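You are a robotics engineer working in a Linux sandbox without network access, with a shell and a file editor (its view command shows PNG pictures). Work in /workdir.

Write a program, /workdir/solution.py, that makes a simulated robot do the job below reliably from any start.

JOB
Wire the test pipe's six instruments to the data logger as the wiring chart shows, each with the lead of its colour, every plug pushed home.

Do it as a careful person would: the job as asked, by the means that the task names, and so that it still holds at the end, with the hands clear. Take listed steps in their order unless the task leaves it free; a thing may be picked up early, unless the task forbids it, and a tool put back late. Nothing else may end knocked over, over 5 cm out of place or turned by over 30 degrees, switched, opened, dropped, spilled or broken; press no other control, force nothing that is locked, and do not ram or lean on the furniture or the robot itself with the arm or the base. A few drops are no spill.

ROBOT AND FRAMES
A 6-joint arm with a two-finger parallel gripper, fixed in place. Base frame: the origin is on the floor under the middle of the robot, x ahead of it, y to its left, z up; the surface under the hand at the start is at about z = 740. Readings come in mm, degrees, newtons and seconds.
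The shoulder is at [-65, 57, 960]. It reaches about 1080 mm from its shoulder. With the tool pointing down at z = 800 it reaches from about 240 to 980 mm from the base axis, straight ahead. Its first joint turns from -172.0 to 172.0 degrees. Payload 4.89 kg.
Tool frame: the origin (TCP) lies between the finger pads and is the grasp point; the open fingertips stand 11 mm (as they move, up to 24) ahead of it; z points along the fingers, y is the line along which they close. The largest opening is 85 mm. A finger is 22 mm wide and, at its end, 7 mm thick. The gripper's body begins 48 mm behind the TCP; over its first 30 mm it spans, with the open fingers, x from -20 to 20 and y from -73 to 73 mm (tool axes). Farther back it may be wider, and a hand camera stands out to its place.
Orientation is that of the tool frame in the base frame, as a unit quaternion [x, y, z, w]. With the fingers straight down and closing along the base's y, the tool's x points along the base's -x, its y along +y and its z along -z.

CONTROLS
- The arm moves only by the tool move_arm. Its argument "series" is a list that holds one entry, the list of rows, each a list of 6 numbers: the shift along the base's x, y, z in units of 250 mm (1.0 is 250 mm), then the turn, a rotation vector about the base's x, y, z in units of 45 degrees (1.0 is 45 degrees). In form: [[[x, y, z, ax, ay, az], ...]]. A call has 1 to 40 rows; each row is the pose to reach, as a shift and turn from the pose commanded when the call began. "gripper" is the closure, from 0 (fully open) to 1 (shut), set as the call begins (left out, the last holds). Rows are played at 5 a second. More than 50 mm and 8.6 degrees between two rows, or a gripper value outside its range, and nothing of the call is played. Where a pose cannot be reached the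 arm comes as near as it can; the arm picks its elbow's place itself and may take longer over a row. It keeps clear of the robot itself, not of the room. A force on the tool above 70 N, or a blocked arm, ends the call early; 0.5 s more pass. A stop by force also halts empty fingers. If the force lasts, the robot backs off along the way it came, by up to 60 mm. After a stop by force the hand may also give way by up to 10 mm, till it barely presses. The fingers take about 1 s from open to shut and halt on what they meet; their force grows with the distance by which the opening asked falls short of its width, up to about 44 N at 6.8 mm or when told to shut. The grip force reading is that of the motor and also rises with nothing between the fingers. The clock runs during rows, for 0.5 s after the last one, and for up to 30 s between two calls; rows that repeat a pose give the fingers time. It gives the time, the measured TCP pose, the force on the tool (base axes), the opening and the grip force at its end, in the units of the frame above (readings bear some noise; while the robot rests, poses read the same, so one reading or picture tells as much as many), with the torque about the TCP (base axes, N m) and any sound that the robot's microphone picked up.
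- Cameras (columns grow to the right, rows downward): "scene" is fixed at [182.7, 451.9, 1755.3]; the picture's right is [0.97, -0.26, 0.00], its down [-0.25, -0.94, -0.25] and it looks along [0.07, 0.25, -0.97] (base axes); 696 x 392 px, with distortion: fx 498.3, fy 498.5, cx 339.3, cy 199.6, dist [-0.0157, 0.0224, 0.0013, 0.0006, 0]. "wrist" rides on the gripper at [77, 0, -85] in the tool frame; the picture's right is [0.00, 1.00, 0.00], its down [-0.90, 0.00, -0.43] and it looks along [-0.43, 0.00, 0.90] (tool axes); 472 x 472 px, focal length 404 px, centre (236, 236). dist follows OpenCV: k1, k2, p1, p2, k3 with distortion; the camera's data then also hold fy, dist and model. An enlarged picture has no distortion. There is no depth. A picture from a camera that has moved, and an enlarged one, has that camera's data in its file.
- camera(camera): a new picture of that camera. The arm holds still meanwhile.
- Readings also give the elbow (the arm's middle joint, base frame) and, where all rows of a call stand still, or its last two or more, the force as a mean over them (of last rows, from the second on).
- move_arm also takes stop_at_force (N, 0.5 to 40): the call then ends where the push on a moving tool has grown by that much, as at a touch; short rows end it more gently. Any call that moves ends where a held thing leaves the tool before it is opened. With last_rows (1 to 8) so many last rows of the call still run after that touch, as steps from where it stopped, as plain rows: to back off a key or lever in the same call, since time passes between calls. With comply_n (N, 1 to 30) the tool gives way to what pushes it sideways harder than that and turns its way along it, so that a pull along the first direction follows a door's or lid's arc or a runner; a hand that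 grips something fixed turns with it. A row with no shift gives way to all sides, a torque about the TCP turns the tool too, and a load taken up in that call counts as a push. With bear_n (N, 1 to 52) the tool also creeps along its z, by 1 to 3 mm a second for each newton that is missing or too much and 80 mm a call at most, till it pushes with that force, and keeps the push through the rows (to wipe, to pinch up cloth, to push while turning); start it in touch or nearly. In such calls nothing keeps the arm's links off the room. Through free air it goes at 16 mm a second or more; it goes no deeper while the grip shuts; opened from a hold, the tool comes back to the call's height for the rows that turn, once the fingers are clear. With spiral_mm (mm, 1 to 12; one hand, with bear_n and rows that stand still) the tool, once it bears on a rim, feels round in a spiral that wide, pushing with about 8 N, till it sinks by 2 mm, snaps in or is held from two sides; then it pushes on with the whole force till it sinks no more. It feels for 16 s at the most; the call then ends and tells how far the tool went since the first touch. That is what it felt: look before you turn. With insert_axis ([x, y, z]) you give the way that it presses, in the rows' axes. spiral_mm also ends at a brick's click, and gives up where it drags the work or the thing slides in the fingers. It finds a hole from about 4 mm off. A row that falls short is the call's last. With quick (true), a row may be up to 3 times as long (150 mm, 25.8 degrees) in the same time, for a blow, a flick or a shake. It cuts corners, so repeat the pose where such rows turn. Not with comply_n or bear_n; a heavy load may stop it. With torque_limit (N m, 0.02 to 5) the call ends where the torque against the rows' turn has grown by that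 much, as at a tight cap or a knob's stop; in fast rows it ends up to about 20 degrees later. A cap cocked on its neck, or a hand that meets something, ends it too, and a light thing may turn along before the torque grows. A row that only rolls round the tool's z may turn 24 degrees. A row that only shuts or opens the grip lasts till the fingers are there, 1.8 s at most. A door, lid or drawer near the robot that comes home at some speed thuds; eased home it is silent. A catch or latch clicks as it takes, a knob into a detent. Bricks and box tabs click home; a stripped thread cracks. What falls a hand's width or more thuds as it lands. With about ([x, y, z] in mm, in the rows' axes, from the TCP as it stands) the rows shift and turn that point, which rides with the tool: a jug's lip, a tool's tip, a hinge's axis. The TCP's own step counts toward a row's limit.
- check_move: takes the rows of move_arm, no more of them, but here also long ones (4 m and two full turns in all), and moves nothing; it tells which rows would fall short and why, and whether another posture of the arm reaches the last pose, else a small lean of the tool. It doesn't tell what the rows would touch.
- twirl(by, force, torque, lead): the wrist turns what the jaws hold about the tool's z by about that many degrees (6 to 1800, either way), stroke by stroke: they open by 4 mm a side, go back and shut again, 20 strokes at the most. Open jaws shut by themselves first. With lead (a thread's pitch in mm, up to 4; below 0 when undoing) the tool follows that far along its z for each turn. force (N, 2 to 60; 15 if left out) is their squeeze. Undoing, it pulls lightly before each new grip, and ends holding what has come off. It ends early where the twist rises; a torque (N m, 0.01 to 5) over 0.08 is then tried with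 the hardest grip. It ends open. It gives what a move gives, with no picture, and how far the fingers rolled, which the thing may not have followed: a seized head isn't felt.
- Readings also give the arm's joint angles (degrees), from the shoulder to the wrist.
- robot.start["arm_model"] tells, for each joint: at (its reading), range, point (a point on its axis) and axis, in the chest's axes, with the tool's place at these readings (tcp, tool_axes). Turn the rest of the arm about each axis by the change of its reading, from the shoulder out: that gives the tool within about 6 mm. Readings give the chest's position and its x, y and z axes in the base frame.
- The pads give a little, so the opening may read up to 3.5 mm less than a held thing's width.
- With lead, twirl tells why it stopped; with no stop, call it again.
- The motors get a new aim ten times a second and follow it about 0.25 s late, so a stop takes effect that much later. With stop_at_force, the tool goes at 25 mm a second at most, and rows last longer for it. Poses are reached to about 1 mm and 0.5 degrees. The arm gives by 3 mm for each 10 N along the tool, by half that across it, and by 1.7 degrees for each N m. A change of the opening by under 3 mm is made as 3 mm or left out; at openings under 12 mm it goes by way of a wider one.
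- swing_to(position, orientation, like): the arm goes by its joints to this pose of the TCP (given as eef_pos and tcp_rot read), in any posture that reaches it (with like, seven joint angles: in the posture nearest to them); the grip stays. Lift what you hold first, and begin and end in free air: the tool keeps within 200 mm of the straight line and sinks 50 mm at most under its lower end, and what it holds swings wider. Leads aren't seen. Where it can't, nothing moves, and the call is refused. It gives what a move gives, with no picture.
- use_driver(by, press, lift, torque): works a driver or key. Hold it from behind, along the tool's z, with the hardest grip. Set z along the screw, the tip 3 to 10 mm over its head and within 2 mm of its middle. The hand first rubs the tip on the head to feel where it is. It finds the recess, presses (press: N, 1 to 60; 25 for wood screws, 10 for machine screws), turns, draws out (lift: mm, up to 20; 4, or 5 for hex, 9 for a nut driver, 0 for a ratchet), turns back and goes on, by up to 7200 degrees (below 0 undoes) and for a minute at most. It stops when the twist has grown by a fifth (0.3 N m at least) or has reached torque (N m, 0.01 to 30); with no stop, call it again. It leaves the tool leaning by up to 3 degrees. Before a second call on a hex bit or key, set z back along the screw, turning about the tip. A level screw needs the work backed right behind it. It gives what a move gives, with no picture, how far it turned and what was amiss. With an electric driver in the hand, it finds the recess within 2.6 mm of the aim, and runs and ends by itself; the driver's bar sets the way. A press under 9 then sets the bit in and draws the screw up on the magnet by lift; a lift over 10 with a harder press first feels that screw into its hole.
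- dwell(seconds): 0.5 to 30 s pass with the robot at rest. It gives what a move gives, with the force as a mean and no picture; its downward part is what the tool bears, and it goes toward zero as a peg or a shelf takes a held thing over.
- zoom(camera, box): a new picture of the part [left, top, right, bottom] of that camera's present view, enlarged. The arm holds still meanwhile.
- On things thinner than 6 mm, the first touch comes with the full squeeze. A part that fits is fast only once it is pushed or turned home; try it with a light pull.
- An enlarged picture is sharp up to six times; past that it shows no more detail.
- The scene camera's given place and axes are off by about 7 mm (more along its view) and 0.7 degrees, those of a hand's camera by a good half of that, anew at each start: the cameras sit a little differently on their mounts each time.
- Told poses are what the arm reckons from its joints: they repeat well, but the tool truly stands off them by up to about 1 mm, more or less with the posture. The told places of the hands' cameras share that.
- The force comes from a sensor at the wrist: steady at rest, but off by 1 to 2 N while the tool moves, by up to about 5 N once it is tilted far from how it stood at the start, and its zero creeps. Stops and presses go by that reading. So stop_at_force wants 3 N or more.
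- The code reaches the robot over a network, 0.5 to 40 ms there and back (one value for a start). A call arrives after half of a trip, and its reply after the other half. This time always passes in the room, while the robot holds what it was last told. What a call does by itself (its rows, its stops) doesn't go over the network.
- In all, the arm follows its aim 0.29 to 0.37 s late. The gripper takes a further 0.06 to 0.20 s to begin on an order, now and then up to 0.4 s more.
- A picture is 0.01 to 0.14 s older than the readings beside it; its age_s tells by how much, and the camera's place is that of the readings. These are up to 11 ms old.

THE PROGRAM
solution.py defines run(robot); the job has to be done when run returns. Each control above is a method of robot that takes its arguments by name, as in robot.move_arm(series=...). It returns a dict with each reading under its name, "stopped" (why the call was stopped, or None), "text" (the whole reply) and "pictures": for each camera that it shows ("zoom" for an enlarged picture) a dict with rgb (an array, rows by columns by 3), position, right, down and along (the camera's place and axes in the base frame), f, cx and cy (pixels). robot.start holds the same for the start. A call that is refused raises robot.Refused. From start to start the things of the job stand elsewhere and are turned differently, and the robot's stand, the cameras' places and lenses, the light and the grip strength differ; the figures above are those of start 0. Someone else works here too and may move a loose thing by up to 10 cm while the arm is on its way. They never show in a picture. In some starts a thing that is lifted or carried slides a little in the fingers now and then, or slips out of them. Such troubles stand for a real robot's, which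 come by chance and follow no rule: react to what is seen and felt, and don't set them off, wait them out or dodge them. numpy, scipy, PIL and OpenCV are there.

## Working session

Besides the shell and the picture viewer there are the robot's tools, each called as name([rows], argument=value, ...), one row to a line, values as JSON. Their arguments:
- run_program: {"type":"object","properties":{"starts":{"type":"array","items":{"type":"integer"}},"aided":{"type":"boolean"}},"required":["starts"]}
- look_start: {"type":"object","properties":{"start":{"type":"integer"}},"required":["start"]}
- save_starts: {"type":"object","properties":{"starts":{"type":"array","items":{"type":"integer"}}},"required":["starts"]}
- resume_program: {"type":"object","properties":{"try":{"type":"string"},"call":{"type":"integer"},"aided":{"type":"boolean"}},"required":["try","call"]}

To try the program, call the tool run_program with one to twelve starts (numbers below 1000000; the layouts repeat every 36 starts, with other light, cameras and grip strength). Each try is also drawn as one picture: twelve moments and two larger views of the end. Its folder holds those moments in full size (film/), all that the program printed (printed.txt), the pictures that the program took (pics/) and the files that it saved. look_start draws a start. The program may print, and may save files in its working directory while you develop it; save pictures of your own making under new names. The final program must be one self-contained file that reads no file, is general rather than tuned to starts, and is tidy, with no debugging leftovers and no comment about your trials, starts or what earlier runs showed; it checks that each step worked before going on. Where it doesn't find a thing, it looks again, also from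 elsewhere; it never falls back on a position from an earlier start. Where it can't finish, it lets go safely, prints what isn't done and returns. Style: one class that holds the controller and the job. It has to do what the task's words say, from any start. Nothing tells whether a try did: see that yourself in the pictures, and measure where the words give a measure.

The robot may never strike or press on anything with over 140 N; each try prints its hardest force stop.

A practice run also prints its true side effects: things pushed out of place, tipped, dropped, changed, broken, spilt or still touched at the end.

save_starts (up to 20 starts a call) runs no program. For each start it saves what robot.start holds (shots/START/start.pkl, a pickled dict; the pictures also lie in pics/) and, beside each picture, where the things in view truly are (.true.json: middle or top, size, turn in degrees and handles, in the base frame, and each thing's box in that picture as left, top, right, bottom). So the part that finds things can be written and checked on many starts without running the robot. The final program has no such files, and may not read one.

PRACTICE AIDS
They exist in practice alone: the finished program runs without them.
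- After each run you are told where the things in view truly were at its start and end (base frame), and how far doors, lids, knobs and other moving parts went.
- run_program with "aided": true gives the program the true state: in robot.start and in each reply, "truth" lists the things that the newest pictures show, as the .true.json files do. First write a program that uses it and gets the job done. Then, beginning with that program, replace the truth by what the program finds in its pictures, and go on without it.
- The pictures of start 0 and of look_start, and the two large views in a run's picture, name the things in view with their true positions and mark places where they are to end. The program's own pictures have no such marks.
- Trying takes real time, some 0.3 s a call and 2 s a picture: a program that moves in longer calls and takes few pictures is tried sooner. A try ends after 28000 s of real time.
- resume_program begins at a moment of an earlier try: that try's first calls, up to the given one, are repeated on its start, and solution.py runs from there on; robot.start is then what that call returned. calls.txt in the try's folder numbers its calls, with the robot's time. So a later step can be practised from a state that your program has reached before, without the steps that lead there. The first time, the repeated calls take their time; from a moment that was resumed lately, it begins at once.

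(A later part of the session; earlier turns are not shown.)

```bash
cd /workdir && cat p2_bench.py p3_see.py
```

```text
    # ---------------------------------------------------------------- finding the bench

    @staticmethod
    def bench_pattern():
        """Points on and round the pipe and logger, with how light and how coppery each should look."""
        points = []
        for x in range(-108, 109, 24):
            points += [(x, 28, 65, 0, 0), (x, 0, 22, 0, 0), (x, -28, 0, 0.8, 0)]
        for side in (-1, 1):
            for dx in (-10, 10):
                points += [(side * 180 + dx, 28, 63, 0, 0), (side * 180 + dx, 16, 42, 0, 0)]
                points += [(side * x + dx, y, 63, 0.9, 0) for x in (240, 300) for y in (30, 58)]
            for x in (180, 240, 300):
                points += [(side * x, -20, 0, 0.8, 0), (side * x, 24, 14, 0, 0)]
            points += [(side * 338, 58, 45, 0, 0), (side * 400, 40, 0, 0.8, 0), (side * 400, 0, 0, 0.8, 0)]
            points += [(side * x, 58, 38, 0.4, 1) for x in (352, 356)]
        return np.array(points, float)

    def bench_scores(self, view, image, poses):
        pattern = self.bench_pattern()
        wanted = pattern[:, 3] - pattern[:, 3].mean()
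        scores = []
        for part in np.array_split(poses, len(poses) // 8000 + 1):
            cos, sin = np.cos(np.radians(part[:, 2:])), np.sin(np.radians(part[:, 2:]))
            x = part[:, :1] + pattern[:, 0] * sin + pattern[:, 1] * cos
            y = part[:, 1:2] - pattern[:, 0] * cos + pattern[:, 1] * sin
            seen = self.sample(view, image, np.stack([x, y, np.broadcast_to(pattern[:, 2] + TABLE_Z, x.shape)], -1))
            valid = np.isfinite(seen[..., 0])
            light, copper = np.moveaxis(np.nan_to_num(seen), -1, 0)
            light = (light - light.sum(1, keepdims=True) / np.maximum(valid.sum(1, keepdims=True), 1)) * valid
            match = light @ wanted / np.linalg.norm(wanted) / np.sqrt((light ** 2).sum(1) + 0.01 * len(pattern))
            scores.append(match + 0.2 * copper @ pattern[:, 4] / pattern[:, 4].sum())
        return np.concatenate(scores)

    def bench_guesses(self, view):
        """The best matches of the bench in a view, as (score, (x, y, heading)), the best first."""
        rgb = view["rgb"] / np.median(view["rgb"], (0, 1))
        copper = cv2.dilate(np.clip((rgb[..., 0] - rgb[..., 2]) / 0.4, 0, 1), np.ones((3, 3)))
        image = np.dstack([np.minimum(rgb.mean(2), 1.2), copper]).astype(np.float32)
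        hidden = self.unhidden(view) == 0
        coarse, fine = (np.where(hidden[..., None], np.float32(np.nan), cv2.GaussianBlur(image, (0, 0), blur))
                        for blur in (2.0, 1.2))
        x, y, skew = (a.ravel() for a in np.meshgrid(*[np.arange(-1100, 1100, 16.0)] * 2, np.arange(-48, 49, 4.0)))
        uv = self.project(view, np.c_[x, y, np.full(len(x), TABLE_Z)])
        keep = (np.abs(np.hypot(x, y) - 750) < 300) & ((uv > 0) & (uv < image.shape[1::-1])).all(1)
        poses = np.c_[x, y, np.degrees(np.arctan2(y, x)) + skew][keep]
        if not len(poses):
            return []
        scores, guesses = self.bench_scores(view, coarse, poses), []
        near = np.stack(np.meshgrid(*[np.arange(-24, 25, 3.0)] * 2, np.arange(-5, 5.1)), -1).reshape(-1, 3)
        for _ in range(4):
            pose = poses[scores.argmax()]
            scores[np.hypot(*(poses[:, :2] - pose[:2]).T) < 60] = -1
            local = self.bench_scores(view, fine, pose + near)
            guesses.append((local.max(), tuple(pose + near[local.argmax()])))
        return sorted(guesses, reverse=True)

    def socket_matches(self, view, socket, reach, grain=0.2):
        """How well the socket's look fits at each shift along its face, up to reach each way; None if not in view."""
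        half = np.array(socket.kind.hole) + 2.0
        x, z = np.meshgrid(*[np.arange(-round(h / grain), round(h / grain) + 1) * grain for h in half])
        if socket.kind.round:
            edge = np.hypot(x, z) - socket.kind.hole[0]
        else:
            edge = np.maximum(np.abs(x) - socket.kind.hole[0], np.abs(z) - socket.kind.hole[1])
        look = np.where(edge < 0, 0.1, np.where(edge < 0.8, 0.7, 0.75 if socket.light else 0.22))
        x, z = np.meshgrid(*[np.arange(-(n // 2) - round(reach / grain), n // 2 + round(reach / grain) + 1) * grain
                             for n in look.shape[::-1]])
        points = self.to_base(socket.place + np.stack([x, 0 * x, z], -1))
        patch = self.sample(view, view["rgb"].mean(2), points)
        if not np.isfinite(patch).all():
            return None
        pixel = np.linalg.norm(self.to_base(socket.place) - view["pos"]) / view["f"][0]
        look = cv2.GaussianBlur(look.astype(np.float32), (0, 0), max(pixel, 0.2) / grain)
        return cv2.matchTemplate(patch, look, cv2.TM_CCOEFF_NORMED)

    @staticmethod
    def peak(scores, grain=0.2):
        """The height of a map's peak and its shift from the map's middle."""
        row, col = np.unravel_index(scores.argmax(), scores.shape)
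        shift = np.array([col, row], float) - np.array(scores.shape[::-1]) // 2
        if 0 < row < len(scores) - 1 and 0 < col < scores.shape[1] - 1:
            for k, (a, b, c) in enumerate((scores[row, col - 1:col + 2], scores[row - 1:row + 2, col])):
                shift[k] += 0.5 * (a - c) / min(a - 2 * b + c, -1e-9)
            return scores[row, col], shift * grain
        return 0.0, shift * grain

    def sight_sockets(self, view, reach):
        """The sockets that a view shows, each with the pixel of its middle."""
        clear = cv2.erode(self.unhidden(view), np.ones((25, 25)))
        maps = {s: self.socket_matches(view, s, reach) for s in SOCKETS
                if self.sample(view, clear, self.to_base([[s.place]]), 0)[0, 0] > 0.5}
        maps = {s: m for s, m in maps.items() if m is not None}
        if not maps:
            return []
        _, common = self.peak(sum(ndimage.maximum_filter(m, 7) + 0.3 * m for m in maps.values()))
        span = (np.arange(len(next(iter(maps.values())))) * 0.2) - reach
        far = np.hypot(span[None] - common[0], span[:, None] - common[1]) > 3.5
        found = []
        for socket, scores in maps.items():
            score, (dx, dz) = self.peak(np.where(far, scores - 1, scores))
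            if score > 0.65:
                found.append((socket, self.project(view, self.to_base(np.add(socket.place, (dx, 0, dz))))))
        return found

    def adjust(self, sightings):
        """Fits the bench's pose and the camera's mount to the sightings; returns their typical miss in pixels."""
        def misses(values):
            self.set_bench(*values[:4])
            errors = [self.project(self.remounted(view["told"], values[4:]), self.to_base(socket.place)) - pixel
                      for view, found in sightings for socket, pixel in found]
            return np.r_[np.ravel(errors), (values[2] - TABLE_Z) / 4, values[4:7] / 8, values[7:] / 0.8]

        heading = np.degrees(np.arctan2(self.axes[1, 1], self.axes[0, 1]))
        fit = least_squares(misses, np.r_[self.origin, heading, self.mount], loss="soft_l1", f_scale=1.0)
        self.mount = fit.x[4:]
        return np.median(np.abs(misses(fit.x)[:-7]))

    def gauge_bench(self):
        """Looks at the sockets from several sides, which places both the bench and the camera on its mount."""
        sightings = []
        for place, yaw, pitch in (((0, -110, 150), 0, 38), ((-235, -70, 115), 0, 40), ((-70, -35, 115), -35, 12),
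                                  ((0, -5, 120), 0, 0), ((70, -35, 115), 35, 12), ((235, -70, 115), 0, 40)):
            view = self.look_from(place, yaw, pitch)
            found = self.sight_sockets(view, 14 if len(sightings) < 2 else 8)
            if len(found) >= 2:
                sightings.append((view, found))
                miss = self.adjust(sightings)
                self.log("gauge", len(found), round(miss, 2), self.origin.round(1), self.mount.round(2))  #DBG
            elif not sightings:
                break
        if len(sightings) < 4 or miss > 1.5:
            raise Trouble("the sockets are not where the bench seemed to be")

    def spot_bench(self, post, aim):
        """Turns the hand's camera from a high post toward a place; goes near only if the bench is surely there."""
        toward = aim - post[:2]
        self.set_bench(*aim, TABLE_Z, np.degrees(np.arctan2(toward[1], toward[0])))
        self.mount = np.zeros(6)
        place, pitch = self.to_bench(post), np.clip(np.degrees(np.arctan2(np.linalg.norm(toward) + 100, 480)) - 18, 0, 40)
        for least, stray in ((0.72, np.inf), (0.78, 80)):
            view = self.look_from(place, 0, pitch)
            score, (x, y, heading) = max(self.bench_guesses(view), default=(0, (0, 0, 0)))
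            self.log("bench", np.round(aim), round(float(score), 2), np.round((x, y, heading)))  #DBG
            if score < least or np.hypot(x - self.origin[0], y - self.origin[1]) > stray:
                raise Trouble("the data logger is not in this view")
            self.set_bench(x, y, TABLE_Z, heading)
            place, pitch = (0, -270, 470), 18
        self.gauge_bench()
        self.balance(view)

    def find_bench(self):
        """Looks for the bench where the scene camera suggests, then all round."""
        scene = self.view_of(self.robot.start["pictures"]["scene"])
        bearing = np.degrees(np.arctan2(self.pos[1], self.pos[0]))
        post = np.r_[self.pos[:2] * min(1.0, 500 / np.hypot(*self.pos[:2])), TABLE_Z + 470]
        aims = [np.array(pose[:2]) for score, pose in self.bench_guesses(scene) if score > 0.6][:2]
        aims += [self.turn(UP, bearing + swing)[:2, 0] * 800 for swing in (0, 25, -25, 50, -50)]
        for aim in aims:
            try:
                return self.spot_bench(post, aim)
            except Trouble as trouble:
                print(f"setback: {trouble}")
        raise Trouble("the data logger was not found")

    # ---------------------------------------------------------------- seeing leads and plugs

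    def bench_points(self, view, height):
        """For each pixel, the point in the bench frame where its ray meets the level at this height."""
        rows, cols = view["rgb"].shape[:2]
        uv = np.stack(np.meshgrid(np.arange(cols), np.arange(rows)), -1) + 0.5
        rays = np.dstack([(uv - view["centre"]) / view["f"], np.ones((rows, cols))]) @ view["axes"].T @ self.axes
        eye = self.to_bench(view["pos"])
        return eye + rays * ((height - eye[2]) / np.minimum(rays[..., 2:], -1e-3))

    def table_mask(self, view):
        """The pixels that show the table in front of the sockets, or things on it."""
        x, y, _ = np.moveaxis(self.bench_points(view, 0.0), -1, 0)
        return (self.unhidden(view) > 0) & (y < np.where(np.abs(x) < 145, -2, 14)) & (y > -480) & (np.abs(x) < 560)

    def balance(self, view):
        grey = np.median(view["rgb"][self.table_mask(view)], 0)
        self.gains = (grey.mean() / grey).astype(np.float32)

    def balanced(self, view, blur):
        """The picture's brightness, its colours with highlights kept neutral, and where a channel is overexposed."""
        raw = cv2.GaussianBlur(view["rgb"], (0, 0), blur)
        rgb = raw * self.gains
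        return rgb.mean(2), np.minimum(rgb, 255 * self.gains.min()), np.clip((raw - 240) / 14, 0, 1)

    def colours(self, view):
        """For each lead's colour, how surely each pixel has it (0 to 1)."""
        if "colours" not in view:
            light, rgb, burnt = self.balanced(view, 0.6)
            _, saturation, value = cv2.split(cv2.cvtColor(rgb, cv2.COLOR_RGB2HSV))
            hue = cv2.cvtColor(rgb * (1 + 0.22 * burnt), cv2.COLOR_RGB2HSV)[..., 0]
            misses = np.array([np.abs((hue - middle + 180) % 360 - 180) for middle in HUES.values()])
            vivid = np.clip((saturation - 0.28) / 0.24, 0, 1) * np.clip((value - 22) / 18, 0, 1)
            maps = dict(zip(HUES, vivid * (misses <= np.minimum(misses.min(0), 30))))
            plain = self.table_mask(view) & (saturation < 0.2)
            level = self.table_brightness(view, light, plain)
            contrast = np.clip((255 * self.gains.mean() / level - 1) / 0.3, 0.4, 1)
            maps["white"] = np.clip(((light / level - 1) / contrast - 0.12) / 0.16, 0, 1) * plain
            view["colours"] = {name: sureness.astype(np.float32) for name, sureness in maps.items()}
        return view["colours"]

    def table_brightness(self, view, light, plain):
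        """For each pixel, how bright the bare table round it is."""
        blur = 14 * view["f"][0] / (view["pos"][2] - self.origin[2]) / 8
        small, usable = light[4::8, 4::8], plain[4::8, 4::8].astype(np.float32)
        level = np.median(light[plain]) if plain.any() else light.mean()
        for _ in range(3):
            weight = usable * (np.abs(small / level - 0.95) < 0.25) + 1e-4
            level = cv2.GaussianBlur(small * weight, (0, 0), blur) / cv2.GaussianBlur(weight, (0, 0), blur)
        return np.maximum(cv2.resize(level, light.shape[::-1]), 1)

    def edge_image(self, view, colour):
        """An image that drops at the outline of a thing of this colour."""
        key = "edges of " + colour
        if key not in view:
            light, rgb, _ = self.balanced(view, 0.9)
            chroma = rgb - rgb.mean(2, keepdims=True)
            if colour == "white":
                image = np.log(np.maximum(light - 1.5 * np.linalg.norm(chroma, axis=2), 0) + 40)
            else:
                tint = np.cos(np.radians(HUES[colour] - np.array([0, 120, 240]))) / np.sqrt(1.5)
                along = chroma @ tint
                aside = np.sqrt(np.maximum((chroma ** 2).sum(2) - along ** 2, 0))
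                image = np.maximum(along - 1.2 * aside, 0) / (0.5 * light + 45)
            view[key] = image.astype(np.float32)
        return view[key]

    @staticmethod
    def grid(xs, ys, z=0.0):
        return np.stack([*np.meshgrid(xs, ys), np.full((len(ys), len(xs)), z)], -1).reshape(-1, 3)

    def find_plugs(self, view, colour):
        """The plugs of this colour that lie in a view, by their outline from above, the clearest first."""
        maps = self.colours(view)
        own = maps[colour] * self.table_mask(view)
        for socket in self.plan[colour]:
            if socket in self.seated:
                own = own * ~self.plug_mask(view, self.seated_plug(socket), 2.0)
        others = np.clip(sum(m for name, m in maps.items() if name != colour), 0, 1)
        floor = self.bench_points(view, BODY_HEIGHT / 2)
        pixel = (view["pos"][2] - self.origin[2]) / view["f"][0]
        thick = cv2.distanceTransform((own > 0.5).astype(np.uint8), cv2.DIST_L2, 3) * pixel > 3.6
        thick = cv2.dilate(thick.astype(np.uint8), np.ones((int(5 / pixel) | 1,) * 2)) > 0
        spots = np.unique((floor[thick][:, :2] / 1.5).round(), axis=0) * 1.5
        if not len(spots):
            return []
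        spots = spots[np.linspace(0, len(spots) - 1, min(len(spots), 3000)).astype(int)]
        half = self.kind(colour).width / 2
        parts = ((self.grid(np.linspace(-12, 12, 7), np.linspace(2 - half, half - 2, 3)), 1.0, own + 0.5 * others),
                 (self.grid([-17, -20, -23, -27], [0]), 0.4, own + 0.5 * others),
                 (self.grid([18.5, 21], [-4.5, -2.5, 2.5, 4.5]), -0.5, own),
                 (self.grid([-21, -25], [-6.5, 6.5]), -0.3, own),
                 (self.grid([-10, 0, 10], [-half - 4.5, half + 4.5]), -0.7, own))
        centres = self.to_base(np.c_[spots, np.full(len(spots), BODY_HEIGHT / 2)])
        rots = [self.axes @ self.turn(UP, yaw) for yaw in range(0, 360, 8)]
        scores = np.array([sum(weight * self.sample(view, image, centres[:, None] + points @ rot.T, 0.0).mean(1)
                               for points, weight, image in parts) / 1.4 for rot in rots])
        scores = 0.7 * scores + 0.3 * ndimage.uniform_filter1d(scores, 3, axis=0, mode="wrap")
        plugs = []
        while scores.max() > 0.62 and len(plugs) < 4:
            turn, spot = np.unravel_index(scores.argmax(), scores.shape)
            plugs.append(Plug(colour, centres[spot], rots[turn], float(scores.max())))
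            local = np.abs((centres - centres[spot]) @ rots[turn])
            scores[:, (local[:, 0] < 26) & (local[:, 1] < 10)] = 0
        return plugs

    def kind(self, colour):
        return self.plan[colour][0].kind

    def seated_plug(self, socket):
        colour = next(colour for colour, ends in self.plan.items() if socket in ends)
        return Plug(colour, self.to_base(np.subtract(socket.place, (0, BODY_LENGTH / 2, 0))),
                    self.axes @ self.turn(UP, 90), 1.0)

    def body_corners(self, colour, margin):
        half = np.array([BODY_LENGTH, self.kind(colour).width, BODY_HEIGHT]) / 2 + margin
        return half * [(x, y, z) for x in (-1, 1) for y in (-1, 1) for z in (-1, 1)]

    def plug_mask(self, view, plug, margin):
        mask = np.zeros(view["rgb"].shape[:2], np.uint8)
        outline = self.project(view, plug.pos + self.body_corners(plug.colour, margin) @ plug.rot.T)
        return cv2.fillConvexPoly(mask, cv2.convexHull(outline.round().astype(np.int32)), 1) > 0

    def outline(self, view, plug):
        """Points on the plug's outline in a view with their outward normals, both in the plug's frame."""
        eye = (view["pos"] - plug.pos) @ plug.rot
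        corners = self.body_corners(plug.colour, -BODY_ROUNDING)
        flat = self.project(view, plug.pos + corners @ plug.rot.T).astype(np.float32)
        ring = corners[cv2.convexHull(flat, returnPoints=False).ravel()]
        sides = np.cross(np.roll(ring, -1, 0) - ring, ring - eye)
        sides *= np.sign((sides * ring).sum(1, keepdims=True)) / np.linalg.norm(sides, axis=1, keepdims=True)
        points, normals = [], []
        for a, b, side, before in zip(ring, np.roll(ring, -1, 0), sides, np.roll(sides, 1, 0)):
            count = int(np.linalg.norm(np.cross(b - a, eye)) / np.linalg.norm(eye) / 1.5) + 1
            spokes = [(a + (b - a) * (k + 0.5) / count, side) for k in range(count)]
            spokes += [(a, before * share + side * (1 - share)) for share in (0.3, 0.7)]
            for core, normal in spokes:
                normal = normal / np.linalg.norm(normal)
                points.append(core + BODY_ROUNDING * normal)
                normals.append(normal)
        across = np.cross([1, 0, 0], eye)
        across /= np.linalg.norm(across)
        clear = [p[0] > -8 or abs(p @ across) > SLEEVE_RADII[0] + 0.5 for p in points]
        points, normals = [p for p, c in zip(points, clear) if c], [n for n, c in zip(normals, clear) if c]
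        for side in (-across, across):
            for share in (0.35, 0.5, 0.65, 0.8):
                radius = SLEEVE_RADII[0] + share * (SLEEVE_RADII[1] - SLEEVE_RADII[0])
                points.append(side * radius - [BODY_LENGTH / 2 + share * SLEEVE_LENGTH, 0, 0])
                normals.append(side)
        return np.array(points), np.array(normals)

    def edge_marks(self, view, plug, reach):
        """Where the picture has an edge near each outline point: points, image normals, offsets along them, weights."""
        points, normals = self.outline(view, plug)
        world = plug.pos + points @ plug.rot.T
        pixels = self.project(view, world)
        stride = self.project(view, world + normals @ plug.rot.T) - pixels
        offsets = np.arange(-reach - 0.3, reach + 0.35, 0.1)
        uv = (pixels[:, None] + offsets[:, None] * stride[:, None]).astype(np.float32)
        profile = cv2.remap(self.edge_image(view, plug.colour), uv[..., 0], uv[..., 1], cv2.INTER_LINEAR,
                            borderValue=np.nan)
        drop = np.nan_to_num(profile[:, :-6] - profile[:, 6:])
        offsets = offsets[3:-3]
        best = (drop * (1 - 0.4 * (offsets / reach) ** 2)).argmax(1)
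        top = drop[np.arange(len(drop)), best]
        near = np.clip(drop - 0.6 * top[:, None], 0, None) * (np.abs(offsets - offsets[best, None]) < 0.7) + 1e-9
        found = (near * offsets).sum(1) / near.sum(1)
        scale = np.linalg.norm(stride, axis=1)
        normal = stride / scale[:, None] ** 2
        weight = np.clip(top / (0.12 * np.minimum(scale / 2.5, 1)) - 0.3, 0, 1)
        return points, normal, (pixels * normal).sum(1) + found, weight

    def fit_plug(self, views, plug, spread, reaches=(3.0, 1.6, 0.9)):
        """Fits a plug's pose to its outline; spread is how far it may be off (shift, then turn, in its own frame).

        The score of the result is the share of the outline that has an edge on it, in the view where that is least.
        """
        def posed(change):
            return plug._replace(pos=plug.pos + plug.rot @ change[:3],
                                 rot=plug.rot @ Rotation.from_rotvec(change[3:6], degrees=True).as_matrix())

        def gaps(change, marks):
            now = posed(change)
            return [(self.project(view, now.pos + points @ now.rot.T) * normal).sum(1) + change[6] - offset
                    for view, (points, normal, offset, _) in zip(views, marks)]

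        def misses(change, marks, noise):
            robust = [mark[3] * np.sign(gap) * np.sqrt(np.log1p((gap / noise) ** 2))
                      for gap, mark in zip(gaps(change, marks), marks)]
            return np.r_[np.concatenate(robust) * 0.7, change / spread]

        change, spread = np.zeros(7), np.r_[spread, BLEED]
        for reach in reaches:
            marks = [self.edge_marks(view, posed(change), reach) for view in views]
            change = least_squares(misses, change, args=(marks, reach / 4), x_scale=spread, max_nfev=25).x
        score = min(np.mean((np.abs(gap) < 0.5) * mark[3]) for gap, mark in zip(gaps(change, marks), marks))
        return posed(change)._replace(score=float(score))
```

```bash
cd /workdir && cat p4_chart.py p5_plan.py dbg.py run_main.py build.sh
```

```text
    # ---------------------------------------------------------------- the wiring chart

    def chart_plan(self, view):
        """Each colour's two sockets, from the lines that leave the chart's picture of the rig; None if unreadable."""
        x, slant = np.meshgrid(np.arange(-340.0, 340), np.arange(380.0, 70, -1))
        sheet = self.to_base(np.stack([x, 95 + 0.5 * slant, 0.866 * slant], -1))
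        light = self.sample(view, view["rgb"].mean(2), sheet, 255.0)
        dark = (light < 0.55 * np.median(light)) & (self.sample(view, self.unhidden(view), sheet, 0.0) > 0.5)
        dark &= self.sample(view, sum(self.colours(view)[colour] for colour in HUES), sheet, 0.0) < 0.5
        solid = ndimage.binary_opening(ndimage.binary_fill_holes(dark), np.ones((15, 15)))
        shapes, _ = cv2.findContours(solid.astype(np.uint8), cv2.RETR_EXTERNAL, cv2.CHAIN_APPROX_SIMPLE)
        maps = np.array([self.sample(view, self.colours(view)[colour], sheet, 0.0) for colour in HUES])
        for shape in sorted(shapes, key=cv2.contourArea, reverse=True):
            corners = cv2.boxPoints(cv2.minAreaRect(shape))
            left, right = sorted(sorted(corners, key=lambda corner: corner[1])[2:], key=lambda corner: corner[0])
            along = (right - left) / LOGGER_WIDTH
            down, ends = np.array([-along[1], along[0]]), {}
            for socket in SOCKETS:
                u, v = np.meshgrid(socket.place[0] + np.arange(-14, 15), np.arange(14, 40))
                spots = (left + right) / 2 + u[..., None] * along + v[..., None] * down
                shares = [ndimage.map_coordinates(m, spots.T[::-1], order=1).mean() for m in maps]
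                ends.setdefault(COLOURS[np.argmax([*shares, 0.05])], []).append(socket)
            if all(len(pair) == 2 and pair[0].kind == pair[1].kind
                   and pair[0].name.startswith("port") != pair[1].name.startswith("port") for pair in ends.values()):
                return {colour: tuple(pair) for colour, pair in ends.items()}
        return None

    def read_chart(self):
        for place, yaw, pitch in (((0, -200, 290), 0, 48), ((0, -120, 300), 0, 40), ((-80, -200, 300), -12, 45),
                                  ((80, -200, 300), 12, 45), ((0, -280, 330), 0, 42)):
            self.plan = self.chart_plan(self.look_from(place, yaw, pitch))
            if self.plan:
                return
        raise Trouble("the wiring chart could not be read")

    # ---------------------------------------------------------------- surveying the table

    def open_sockets(self, colour):
        return [socket for socket in self.plan[colour] if socket not in self.seated]

    def plugs_of(self, colour):
        return [plug for plug in self.loose if plug.colour == colour]

    def other_plugs(self, plug):
        every = self.loose + [self.seated_plug(socket) for socket in self.seated]
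        return [other for other in every if other.colour != plug.colour or not self.overlap(plug, other)]

    @staticmethod
    def overlap(plug, other):
        along, across, up = np.abs((other.pos - plug.pos) @ plug.rot)
        return along < 24 and across < 9 and up < 20

    @staticmethod
    def other_colours(colour):
        return tuple(other for other in COLOURS if other != colour)

    def loose_plugs(self, views, colour):
        wanted, found, kept = len(self.open_sockets(colour)), [], []
        for view in views if wanted else []:
            for plug in self.find_plugs(view, colour):
                fit = self.fit_plug([view], plug, LYING_FLAT)
                found.append(fit._replace(score=(plug.score + fit.score) / 2))
        for plug in sorted(found, key=lambda plug: -plug.score):
            if plug.score > 0.6 and not any(self.overlap(plug, other) for other in kept):
                kept.append(plug)
        return kept[:wanted]

    def survey(self):
        """Looks over the table, farther afield where a plug is missing, and notes the loose plugs."""
        side = 1 if self.to_bench(self.pos)[0] < 0 else -1
        self.overview = []
        for places in (((-260, -223), (0, -223), (260, -223)), ((390, -110), (130, -110), (-130, -110), (-390, -110))):
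            self.overview += [self.look_from((side * x, y, 368), 0, -15) for x, y in places]
            self.loose = [plug for colour in self.plan for plug in self.loose_plugs(self.overview, colour)]
            if len(self.loose) + len(self.seated) == len(SOCKETS):
                break

    def seen(self, views, colours, points, without=None):
        """How surely each point shows one of these colours, taken from the view that looks most steeply on it."""
        shape = np.shape(points)[:-1]
        points = np.reshape(points, (1, -1, 3))
        values, slants = [], []
        for view in views:
            key = (colours, None if without is None else without.pos.tobytes())
            if key not in view:
                image = np.max([self.colours(view)[colour] for colour in colours], 0)
                if without is not None:
                    image[self.plug_mask(view, without, 1.5)] = 0
                view[key] = np.where(self.unhidden(view) > 0, image, np.nan).astype(np.float32)
            values.append(self.sample(view, view[key], points)[0])
            ray = points[0] - view["pos"]
            slants.append(np.where(np.isnan(values[-1]), np.inf, np.hypot(*ray[:, :2].T) / np.abs(ray[:, 2])))
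        return np.nan_to_num(np.take_along_axis(np.array(values), np.argmin(slants, 0)[None], 0)).reshape(shape)

    def trace(self, plug):
        """Follows the lead from the middle of a plug; returns points along it, and how far it turns to the left."""
        point = plug.pos - plug.rot[:, 0] * (BODY_LENGTH / 2 + SLEEVE_LENGTH)
        heading, floor = np.arctan2(-plug.rot[1, 0], -plug.rot[0, 0]), self.origin[2] + CORD_WIDTH / 2
        kink, bend = (a.reshape(-1, 1) for a in np.meshgrid(np.linspace(-0.5, 0.5, 11), np.linspace(-0.06, 0.06, 9)))
        points, headings, ahead = [point], [heading], np.arange(1, 13) * CORD_STEP / 3
        shown = 1
        while len(points) * CORD_STEP < CORD_LENGTH and len(points) < shown + 20:
            angles = heading + kink + bend * ahead
            arcs = point + np.cumsum(CORD_STEP / 3 * np.stack([np.cos(angles), np.sin(angles), 0 * angles], -1), 1)
            sag = np.exp(-(((len(points) - 1) * CORD_STEP + ahead) / 70) ** 2)
            arcs[..., 2] = floor + (points[0][2] - floor) * sag
            own = self.seen(self.overview, (plug.colour,), arcs)
            scores = np.maximum(own, 0.5 * self.seen(self.overview, self.other_colours(plug.colour), arcs)).mean(1)
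            best = (scores - 0.25 * np.abs(kink[:, 0]) - 1.5 * np.abs(bend[:, 0])).argmax()
            if scores[best] < 0.15:
                break
            point, heading = arcs[best, 2], angles[best, 2]
            points.append(point)
            headings.append(heading)
            shown = len(points) if own[best, :3].mean() > 0.4 else shown
        body = [plug.pos - k * CORD_STEP * plug.rot[:, 0] for k in range(4)]
        return np.array(body + points[:shown]), headings[shown - 1] - headings[0]

    def buried(self, colour):
        """How much other leads weigh on this one: about 1 for each that crosses over it, more near a plug."""
        weights = []
        for plug in self.plugs_of(colour):
            path = self.trace(plug)[0][:34]
            points = np.linspace(path[:-1], path[1:], 5)
            over = self.seen(self.overview, self.other_colours(colour), points) - self.seen(self.overview, (colour,), points)
            covered = np.minimum((over > 0.3).sum(0), 3) / 3
            weights += [2 - spot.start / 20 for spot, in ndimage.find_objects(ndimage.label(covered > 0.5)[0])]
        return sum(weights)

    def crowding(self, plug, place, ahead):
        """How bad a spot this is for the plug to lie on, pointing this way."""
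        frame = np.array([ahead, np.cross(UP, ahead), UP]).T
        patch = np.r_[place[:2], self.origin[2] + 3] + self.grid(np.arange(-24, 33, 3.0), np.arange(-24, 25, 3.0)) @ frame.T
        x, y, _ = self.to_bench(place)
        astray = max(y + 75, 0) / 25 + max(-300 - y, 0) / 25 + max(abs(x) - 340, 0) / 25
        neighbours = sum(max(40 - np.linalg.norm(other.pos - place), 0) / 25 for other in self.other_plugs(plug))
        return (8 * self.seen(self.overview, self.other_colours(plug.colour), patch).mean() + astray + neighbours
                + max(abs(self.yaw_of(ahead)) - 90, 0) / 200)

    def slack(self, colour, point, length):
        """How much of this length of cord is to spare between a point and the lead's seated plug, if it has one."""
        ends = [self.to_base(socket.place) - self.axes[:, 1] * (BODY_LENGTH + SLEEVE_LENGTH)
                for socket in self.plan[colour] if socket in self.seated]
        return min([length - np.linalg.norm(end - point) for end in ends], default=np.inf)

    # ---------------------------------------------------------------- choosing what to take, and how

    def collides(self, pos, rot, opening, plug):
        """Whether the hand, coming down to this pose, would meet the rig or a plug other than this one."""
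        hand = [(x * (12.5 if up < 36 else 22), side * (opening / 2 + share * (9 + 0.8 * max(up - 8, 0))), FINGER_REACH - up)
                for x in np.linspace(-1, 1, 5) for side in (-1, 1) for share in (-0.1, 0.5, 1) for up in range(0, 72, 7)]
        camera = [(x, y, z) for x in (35, 60, 85, 105) for y in (-25, 25) for z in (-65, -115)]
        points = pos + np.array(hand + camera) @ rot.T
        x, y, z = self.to_bench(points).T
        hit = (np.abs(x) < 345) & (y > np.where(np.abs(x) < 146, -1, 15)) & (z < 76)
        for other in self.other_plugs(plug):
            along, across, up = ((points - other.pos) @ other.rot).T
            kind = self.kind(other.colour)
            radius = np.where(np.abs(along) < BODY_LENGTH / 2 + 0.5, kind.width / 2, max(kind.hole[0], 3.5))
            hit |= (along > -26) & (along < BODY_LENGTH / 2 + kind.pin) & (np.abs(across) < radius) & (up < 8)
        return hit.any()

    def grip_on(self, views, plug, point, yaw, pitch, width):
        """A grip round a plug's body or its cord at a point; the cost tells how much is in the fingers' way."""
        square, flat = self.attitude(yaw, pitch), self.axes @ self.turn(UP, yaw + 90)
        rot = self.allowed(point, square)
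        opening = max(width + 8, 16) + BODY_LENGTH * abs(rot[:, 1] @ flat[:, 0])
        along, thin = np.linspace(-13, 13, 14), width <= CORD_WIDTH
        beside = np.array([self.grid(along, side * np.linspace(width / 2 + 2.5, opening / 2 + 8, 6), -2) for side in (-1, 1)])
        beside = self.seen(views, self.other_colours(plug.colour) if thin else COLOURS, point + beside @ flat.T, plug)
        over = self.grid(along, np.linspace(-0.3, 0.3, 4) * width, width / 2)
        over = self.seen(views, self.other_colours(plug.colour), point + over @ flat.T)
        clutter = beside.mean(1).max()
        if thin:
            clutter += self.seen(views, (plug.colour,), point + self.grid(along, (-16, -12, -8, 8, 12, 16)) @ flat.T).mean()
        clearance = -1.0 if thin else max(4.6 if clutter > 0.03 else 1.5, point[2] - self.origin[2] - 5.5)
        tip = np.r_[point[:2], self.origin[2] + clearance + FINGER_WIDTH / 2 * abs(np.sin(np.radians(pitch)))]
        pos = tip - FINGER_REACH * rot[:, 2]
        if self.stretch(pos, rot) < 0 or self.collides(pos, rot, opening, plug):
            return Grip(pos, rot, opening, np.inf)
        repeats = sum(np.linalg.norm(point - before) < 12 for before in self.tried)
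        return Grip(pos, rot, opening, clutter * (12 if thin else 1.5) + 12 * max(over.mean() - 0.02, 0) + 0.4 * repeats)

    def pitch_for(self, socket):
        """The least forward lean of the fingers with which the arm reaches a socket."""
        for pitch in range(6, 26, 2):
            rot = self.attitude(0, pitch)
            if self.stretch(self.to_base(socket.place) - 20 * rot[:, 2], rot) > 0:
                break
        return pitch

    def plugging_grip(self, views, plug, socket):
        """The best grip from which the plug can go straight into the socket."""
        least, yaw, width = self.pitch_for(socket), self.yaw_of(plug.rot[:, 0]), self.kind(plug.colour).width
        tilt = np.degrees(np.arcsin(plug.rot[2, 0]))
        grips = []
        for extra in (0, 6, 12):
            for back in (1.5, 4.5, 7.5):
                pitch = np.clip(least + extra + tilt, -5, 28)
                grip = self.grip_on(views, plug, plug.pos - back * plug.rot[:, 0], yaw, pitch, width)
                grips.append(grip._replace(cost=grip.cost + 0.01 * (back + extra) + (abs(tilt) > 14)))
        return min(grips, key=lambda grip: grip.cost)

    def socket_for(self, plug):
        """The socket for a loose plug, so that its lead ends up without a loop."""
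        sockets = self.open_sockets(plug.colour)
        if len(sockets) == 1:
            return sockets[0]
        _, turning = self.trace(plug)
        if abs(turning) < 1.5:
            mate = [other for other in self.plugs_of(plug.colour) if other is not plug]
            turning = (mate[0].pos - plug.pos) @ self.axes[:, 0] if mate else turning
        return sockets[0] if turning > 0 else sockets[1]

    def choose(self):
        """The next colour, plug and socket: a started lead first, then one that lies on top and will cover no plug.

        A lead's first plug is the one whose way to its socket spreads the lead out instead of folding it over.
        """
        options = []
        for colour, (left, right) in self.plan.items():
            plugs, wanted = self.plugs_of(colour), self.open_sockets(colour)
            order = 0.7 * self.setbacks[colour]
            if len(wanted) == 2:
                covers = sum(left.place[0] < x < right.place[0] and y > WIRED_LEADS_END for x, y, _ in
                             (self.to_bench(plug.pos) for plug in self.loose if plug.colour != colour))
                order += 4 + 0.3 * covers + self.buried(colour)
            if wanted and not plugs:
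                options.append((order + 2.5, len(options), colour, None, wanted[0]))
            for plug in plugs:
                socket = self.socket_for(plug)
                spread = min([(socket.place[0] - self.to_bench(mate.pos)[0]) * (1 if socket is right else -1)
                              for mate in plugs if mate is not plug] + [SPREAD])
                cost = min(self.plugging_grip(self.overview, plug, socket).cost, 1.0) + 3 * max(0.85 - plug.score, 0)
                options.append((order + cost + min(1 - spread / SPREAD, 2), len(options), colour, plug, socket))
        self.log("options", " ".join(f"{p.colour[0]}({self.to_bench(p.pos)[0]:.0f},{self.to_bench(p.pos)[1]:.0f},{self.yaw_of(p.rot[:,0]):.0f}|{p.score:.2f})>{s.place[0]}:{c:.2f}" if p else f"{k}?:{c:.2f}" for c, _, k, p, s in sorted(options)))  #DBG
        return min(options)[2:]
    def log(self, *a):  #DBG
        print(f"[{self.reading['time']:.0f} v{getattr(self, 'nviews', 0)}]", *a, file=open("log.txt", "a"))  #DBG
    def keep(self, view):  #DBG
        import pickle, os  #DBG
        self.nviews = getattr(self, "nviews", 0) + 1  #DBG
        os.makedirs("views", exist_ok=True)  #DBG
        v = {k: x for k, x in view.items() if k != "told"}  #DBG
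        v["rgb"] = cv2.imencode(".png", view["rgb"].astype(np.uint8))[1]  #DBG
        v["bench"] = (self.origin, self.axes, self.mount)  #DBG
        v["state"] = (self.gains, [(SOCKETS.index(s), c) for s, c in self.seated.items()])  #DBG
        v["toldpose"] = (view["told"]["pos"], view["told"]["axes"])  #DBG
        pickle.dump(v, open(f"views/{self.nviews:03d}.pkl", "wb"))  #DBG
    FAULTS = {}  #DBG
    def fault(self, what, socket):  #DBG
        done = self.__dict__.setdefault("faults", set())  #DBG
        how = self.FAULTS.get((what, socket.name))  #DBG
        if how and (what, socket) not in done:  #DBG
            done.add((what, socket))  #DBG
            self.log("FAULT", what, socket.name, how)  #DBG
            if what == "put_down":  #DBG
                raise Trouble("test")  #DBG
            self.move(*self.measured())  #DBG
            self.move(self.pos - how * self.axes[:, 1], step=1, hold=2)  #DBG
            self.log("pulled", (self.force() @ self.axes).round(1))  #DBG


def run(robot):
    Wiring(robot).work()
#!/bin/bash
cd /workdir
cat p0_head.py p1_motion.py p2_bench.py p3_see.py p4_chart.py p5_plan.py p6_act.py dbg.py ${1:-run_main.py} > solution.py
python -m pyflakes solution.py 2>/dev/null || python -c "import solution"
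```

```bash
cd /workdir && cat summ.py; for r in runs/020_*; do echo "== $r: $(grep -c enter $r/log.txt) enters, $(grep -c SEATED $r/log.txt) seated"; grep -E "TROUBLE|tip |REPUSH|lay out|tug " $r/log.txt; done; grep -h "enter" runs/020_*/log.txt runs/015_*/log.txt | awk '{print $6}' | sort -n | uniq -c | head -50
```

```text
import sys,glob,re
for d in sorted(sum([glob.glob(f'runs/{a}*') for a in sys.argv[1:]],[])):
    L=open(d+'/log.txt').read().split('\n')
    n=sum('SEATED' in l for l in L); ent=sum('] enter' in l for l in L)
    print('==',d,'seated',n,'enters',ent,'end',L[-2][:12])
    for l in L:
        if re.search(r'TROUBLE|FAULT|END|tug |blocked|call:|resync|put down|MISS|REPUSH',l) or re.search(r'enter \((?!0, 0)',l): print('   ',l[:150])
== runs/020_start21: 12 enters, 12 seated
[629 v80] TROUBLE the fingers met something on the way down
[767 v99] TROUBLE the fingers met something on the way down
[842 v111] tug white 0.28 6 [ 207. -211.    6.] -80 0 [-47.  -8.   0.]
[1034 v135] REPUSH inlet pressure
== runs/020_start23: 12 enters, 12 seated
[242 v33] TROUBLE the yellow cord is not where it was seen
[964 v122] REPUSH inlet pressure
== runs/020_start24: 12 enters, 12 seated
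[280 v38] TROUBLE the fingers met something on the way down
== runs/020_start25: 12 enters, 12 seated
[49 v13] TROUBLE the white cord is not where it was seen
[259 v37] TROUBLE the fingers met something on the way down
== runs/020_start26: 13 enters, 12 seated
== runs/020_start28: 12 enters, 12 seated
== runs/020_start29: 20 enters, 12 seated
[383 v48] tip 7
[412 v50] tip 14
[423 v51] tip -7
[467 v54] TROUBLE (held) the yellow plug does not go into port 2
[478 v55] TROUBLE the yellow plug does not go into port 2
[780 v95] TROUBLE the fingers met something on the way down
[856 v107] tug orange 0.3 6 [  52. -207.    6.] -86 0 [48.  4.  0.]
[956 v121] TROUBLE the fingers met something on the way down
== runs/020_start30: 17 enters, 12 seated
[636 v79] tip 7
[650 v81] tip 14
[660 v82] tip -7
[738 v93] TROUBLE the orange cord can't be taken near its middle
[749 v96] TROUBLE the orange cord can't be taken near its middle
== runs/020_start31: 12 enters, 12 seated
[807 v118] tug orange 0.31 6 [  74. -231.    6.] 15 0 [ 12. -46.   0.]
[988 v143] tug orange 0.28 6 [  87. -276.    6.] 15 0 [ 12. -46.   0.]
[1023 v150] tug orange 1.48 6 [  96. -318.    6.] 4 0 [  3. -48.   0.]
[1051 v155] tug orange 3.12 6 [  94. -361.    6.] -19 -60 [-47.  -9.   0.]
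== runs/020_start32: 15 enters, 12 seated
[688 v86] tip 7
== runs/020_start33: 12 enters, 12 seated
== runs/020_start35: 13 enters, 12 seated
[739 v95] tug yellow 2.67 12 [ -82. -373.    5.] 35 0 [ 28. -39.   0.]
[747 v96] TROUBLE the fingers met something on the way down
[879 v115] tug yellow 0.4 7 [ -61. -296.    6.] 12 0 [ 10. -47.   0.]
      1 -3.2
      1 -2.7
      1 -2.4
      2 -2.3
      1 -2.2
      1 -2.0
      1 -1.3
      2 -1.0
      1 -0.1
      1 0.6
      1 0.9
      3 1.1
      2 1.5
      1 1.6
      2 1.8
      1 2.1
      1 2.2
      1 2.4
      2 2.7
      3 2.8
      1 2.9
      7 3.0
      3 3.1
      8 3.2
      3 3.3
      6 3.4
      7 3.5
     12 3.6
      9 3.7
     14 3.8
     17 3.9
     16 4.0
     21 4.1
      8 4.2
     13 4.3
     19 4.4
     19 4.5
     17 4.6
     15 4.7
     17 4.8
     11 4.9
      6 5.0
      4 5.1
      3 5.2
      9 5.3
     10 5.4
      6 5.5
      5 5.6
      7 5.7
      2 5.8
```

```bash
cd /workdir && sed -n 1,90p runs/020_start29/log.txt | cut -c1-220
```

```text
[4 v1] bench [420. 676.] 0.95 [391. 692.  44.]
[8 v2] bench [420. 676.] 0.93 [410. 695.  44.]
[12 v3] gauge 6 0.03 [402.8 699.6 740.3] [ 0.   -1.08  0.54  0.05 -0.01 -0.01]
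[15 v4] gauge 3 0.08 [402.1 701.2 740. ] [-0.2  -0.03  1.14  0.25  0.46 -0.39]
[19 v5] gauge 4 0.09 [403.4 701.2 739.9] [-1.24  0.05  2.18  0.19  0.5  -0.41]
[22 v6] gauge 4 0.06 [403.8 700.  740.5] [-2.53  1.43  1.5   0.44  0.51 -0.4 ]
[25 v7] gauge 4 0.12 [403.5 699.8 740.1] [-2.7   1.1   1.53  0.47  0.56 -0.36]
[28 v8] gauge 3 0.17 [403.4 700.  739.3] [-2.13  1.49  2.17  0.71  0.47 -0.25]
[41 v12] places r(-273,-141,17|0.98) r(-334,-159,17|0.97) y(-116,-68,1|0.97) y(-52,-66,0|0.96) b(-169,-107,35|0.98) b(-222,-144,36|0.97) g(347,-131,-22|0.96) g(288,-107,-22|0.95) o(-48,-141,15|0.97) o(14,-123,16|0.97) w(
[41 v12] draw red 0.0 [-251. -321.    2.] -79 -291
[57 v13] grasp [-251.9 -318.6   25.3] 0.4 [ 1.2 -0.8  4.1] [ 0.8 -0.7  3.8] 3.7 26.8
[62 v13] drawn [-291. -411.   41.] [ 0.2  0.  -0.4] 3.7
[78 v16] places r(-331,-242,-2|0.98) r(-252,-237,-1|0.98) y(-52,-66,1|0.96) y(-116,-68,1|0.96) b(-169,-107,35|0.98) b(-222,-144,36|0.98) g(288,-107,-22|0.97) g(347,-131,-23|0.97) o(13,-123,16|0.98) o(-47,-140,14|0.98) w(
[78 v16] draw green 0.0 [ 254. -284.    2.] 71 291
[90 v17]   call: stopped in row 17: the force on the tool changed b None [ 0.  -0.9  1. ]
[92 v17] grasp [ 255.5 -280.8   25. ] 0.4 [ 0.  -0.9  1. ] [ 0.6 -0.8  0.3] 3.7 26.5
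[98 v17] drawn [ 291. -411.   41.] [-0.3  0.1  0.8] 3.7
[113 v20] places r(-331,-242,-2|0.98) r(-252,-237,-1|0.98) y(-52,-66,1|0.97) y(-116,-68,1|0.96) b(-169,-107,35|0.98) b(-222,-144,36|0.98) g(338,-244,-2|0.98) g(261,-239,-5|0.92) o(-47,-141,14|1.03) o(14,-123,16|0.97) w(1
[113 v20] draw yellow 0.08 [ -62. -234.    2.] -76 -66
[125 v21]   call: stopped in row 17: the force on the tool changed b None [-0.3 -0.3  1.3]
[127 v21] grasp [ -62.5 -232.7   25.1] 0.71 [-0.3 -0.3  1.3] [-0.2 -0.4  1. ] 2.7 27.0
[136 v21] drawn [ -66. -411.   41.] [ 0.7 -0.4 -0.3] 2.7
[151 v24] places r(-331,-242,-2|0.98) r(-252,-237,-1|0.98) y(-3,-260,-16|0.99) y(-86,-241,-9|0.95) b(-167,-114,26|0.98) b(-222,-144,29|0.97) g(338,-244,-2|0.98) g(261,-239,-5|0.92) o(-48,-141,15|1.00) o(14,-123,16|0.98) 
[151 v24] draw blue 0.08 [-120. -289.    2.] -74 -180
[164 v25]   call: stopped in row 17: the force on the tool changed b None [ 0.4 -0.8  0.3]
[166 v25] grasp [-121.1 -287.6   25.1] 0.4 [ 0.4 -0.8  0.3] [ 0.6 -0.5  0.2] 3.7 26.8
[173 v25] drawn [-180. -411.   41.] [ 1.5 -0.3  0.2] 3.1
[187 v28] places r(-331,-242,-2|0.98) r(-252,-237,-2|0.98) y(-80,-242,-11|0.98) y(-3,-260,-16|0.98) b(-132,-238,-4|0.98) b(-228,-250,1|0.98) g(338,-244,-2|0.98) g(261,-239,-4|0.92) o(-48,-141,15|1.08) o(14,-122,15|0.98) 
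[187 v28] draw white 0.0 [ 215. -220.    2.] -69 183
[199 v29]   call: stopped in row 17: the force on the tool changed b None [ 0.6 -0.9  1.6]
[200 v29] grasp [ 214.6 -217.7   25. ] 0.4 [ 0.6 -0.9  1.6] [ 0.7 -0.9  1.2] 3.7 26.9
[210 v29] drawn [ 183. -411.   41.] [ 0.7 -0.8 -0.3] 3.1
[225 v32] places r(-331,-242,-2|0.98) r(-252,-237,-2|0.98) y(-3,-260,-17|0.99) y(-80,-241,-9|0.98) b(-132,-238,-4|0.98) b(-228,-250,2|0.97) g(338,-244,-3|0.97) g(260,-239,-5|0.91) o(-48,-141,15|0.97) o(14,-123,16|0.97) w
[225 v32] draw orange 0.0 [  32. -302.    2.] -69 43
[237 v33]   call: stopped in row 17: the force on the tool changed b None [-0.4  0.2  0.9]
[238 v33] grasp [  31.2 -299.5   25.3] 0.4 [-0.4  0.2  0.9] [-0.4  0.4  0.7] 3.7 26.8
[244 v33] drawn [  43. -411.   41.] [ 0.8 -0.2 -1.1] 3.1
[261 v36] places r(-330,-242,-2|0.98) r(-252,-237,-2|0.98) y(21,-341,-46|0.99) y(-80,-243,-14|0.98) b(-132,-238,-5|0.98) b(-228,-250,2|0.97) g(338,-243,-3|0.98) g(261,-239,-5|0.92) o(-24,-244,14|0.98) o(62,-246,13|0.98) 
[261 v36] options y(-80,-243,-14|0.98)>-240:4.01 b(-132,-238,-5|0.98)>20:4.01 g(261,-239,-5|0.92)>-20:4.01 w(231,-241,-4|0.97)>300:4.01 w(131,-242,3|0.95)>100:4.01 r(-330,-242,-2|0.98)>-300:4.64 y(21,-341,-46|0.99)>-60:4
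[270 v38] inspect yellow [ -78.7 -241.2    7.3] [75.   0.9 -0.2] 1.0 1.0
[277 v38] grasp [ -80.2 -244.5   26.7] 0.02 [ 0.1 -0.5  0.5] [ 0.  -0.6  0.5] 12.9 26.8
[294 v39] held [ 0.45 -0.39  0.02] [-0.  -0.   0.3] 0.9
[294 v39] held [ 0.62 -0.4  -0.34] [-0.  -1.9  0.2] 0.92
[299 v39] enter (0, 0) 4.2 [0.1 0. ] [ 2.  -5.8  1.1]
[302 v39] push 2 0.7 [0.1 0.4] [  4.4 -10.4   1.5] snap
[303 v39] push 5 0.2 [0.1 0.5] [  5.1 -15.6   2.4] None
[303 v39] SEATED yellow inlet temperature False
[309 v40] seat inlet temperature [-0.27 -0.2   0.02] 1.0
[318 v43] places r(-331,-242,-2|0.98) r(-252,-237,-1|0.98) y(-20,-292,-128|0.99) b(-229,-250,1|0.98) b(-132,-238,-4|0.91) g(338,-244,-4|0.98) g(261,-239,-5|0.92) o(63,-244,0|0.99) o(-36,-236,-2|0.98) w(231,-241,-4|0.96) 
[318 v43] options y(-20,-292,-128|0.99)>-60:0.29 g(261,-239,-5|0.92)>-20:4.01 w(231,-241,-4|0.96)>300:4.01 w(131,-242,3|0.95)>100:4.01 b(-132,-238,-4|0.91)>20:4.16 r(-331,-242,-2|0.98)>-300:4.64 r(-252,-237,-1|0.98)>-100
[330 v45] inspect yellow [ -18.7 -290.     6.4] [-38.1   7.8   0. ] 0.98 0.97
[337 v45] grasp [ -19.3 -289.3   29.3] 0.28 [-0.1 -0.3  0.8] [-0.3 -0.4  0.8] 12.9 27.1
[354 v46] held [-5.27 -0.1  -0.07] [0.  0.  0.4] 0.92
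[354 v46] held [-4.79 -0.09 -0.78] [ 0.  -2.5  0.4] 0.92
[359 v46] enter (0, 0) 5.2 [-0.3 -0.7] [-0.4 -2.7 -1.1]
[361 v46] push 2 2.4 [-0.3 -0.6] [  1.2 -16.    3.5] None
[363 v46] push 5 0.1 [-0.1 -0.7] [  0.9 -16.9   2.9] None
[364 v46] push 8 0.1 [-0.1 -0.5] [  2.3 -26.4   4.6] None
[366 v46] push 11 0.0 [-0.1 -0.4] [  4.1 -35.1   6.4] None
[373 v47] enter (0, 2) 1.8 [-0.6  2.1] [  0.3 -12.8   2.4]
[376 v47] push 2 6.4 [-0.6 -0.5] [  2.8 -23.4  -0.6] None
[377 v47] push 5 4.0 [-0.8 -3. ] [  3.  -27.7   0.6] None
[379 v47] push 8 0.3 [-0.9 -6.8] [  2.9 -24.5  -2.9] None
[380 v47] push 11 0.3 [-1.  -6.9] [  4.1 -33.5   6.3] None
[383 v48] tip 7
[388 v48] enter (0, 0) 5.7 [-0.3 -0.2] [ 0.4 -0.7 -0.4]
[390 v48] push 2 2.3 [-0.1  0.2] [  3.3 -13.9   2.6] None
[392 v48] push 5 2.3 [-0.1  0.2] [  3.2 -24.3   4.4] None
[394 v48] push 8 2.4 [-0.1  0.2] [  5.4 -34.9   6.3] None
[402 v49] enter (0, -2) 6.0 [ 0.  -1.7] [ 0.2 -0.6  0.5]
[404 v49] push 2 0.2 [ 0.2 -1.9] [ 2.1 -5.5  0.9] None
[406 v49] push 5 0.2 [ 0.2 -1.8] [  3.3 -15.    3.1] None
[407 v49] push 8 0.2 [ 0.1 -1.6] [  3.  -24.9   4.3] None
[409 v49] push 11 0.2 [ 0.2 -1.5] [  4.4 -33.1   6.3] None
[412 v50] tip 14
[416 v50] enter (0, 0) 5.5 [-0.1 -0. ] [ 1.1  0.5 -0.8]
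[419 v50] push 2 6.6 [-0.  -0.2] [  4.5 -26.5   5.4] None
[420 v50] push 5 6.6 [-0.1 -0.2] [  6.7 -36.8   7.5] None
[423 v51] tip -7
[428 v51] enter (0, 0) 5.4 [-0.5  0.1] [-0.  -0.5  0.6]
[430 v51] push 2 0.2 [-1.2  0.3] [ 0.7 -7.   1.3] None
[432 v51] push 5 0.2 [-1.3  0.4] [  3.3 -16.4   3.3] None
[433 v51] push 8 0.0 [-1.3  0.5] [  5.1 -25.4   5.2] None
[435 v51] push 11 0.1 [-1.3  0.5] [  6.3 -31.6   6.5] None
[442 v52] enter (2.5, 0) 6.0 [ 2.8 -0.1] [ 0.2 -0.6  0.1]
[445 v52] push 2 0.2 [2.9 0. ] [ 1.  -6.4  1.6] None
[446 v52] push 5 0.2 [2.8 0. ] [  0.4 -15.3   3.5] None
[448 v52] push 8 0.1 [2.8 0.2] [  2.5 -25.6   4.7] None
[449 v52] push 11 0.0 [2.8 0.2] [  4.  -33.6   6.4] None
[457 v53] enter (-2.5, 0) 6.5 [-2.4  0.1] [-0.1 -0.7  0.3]
```

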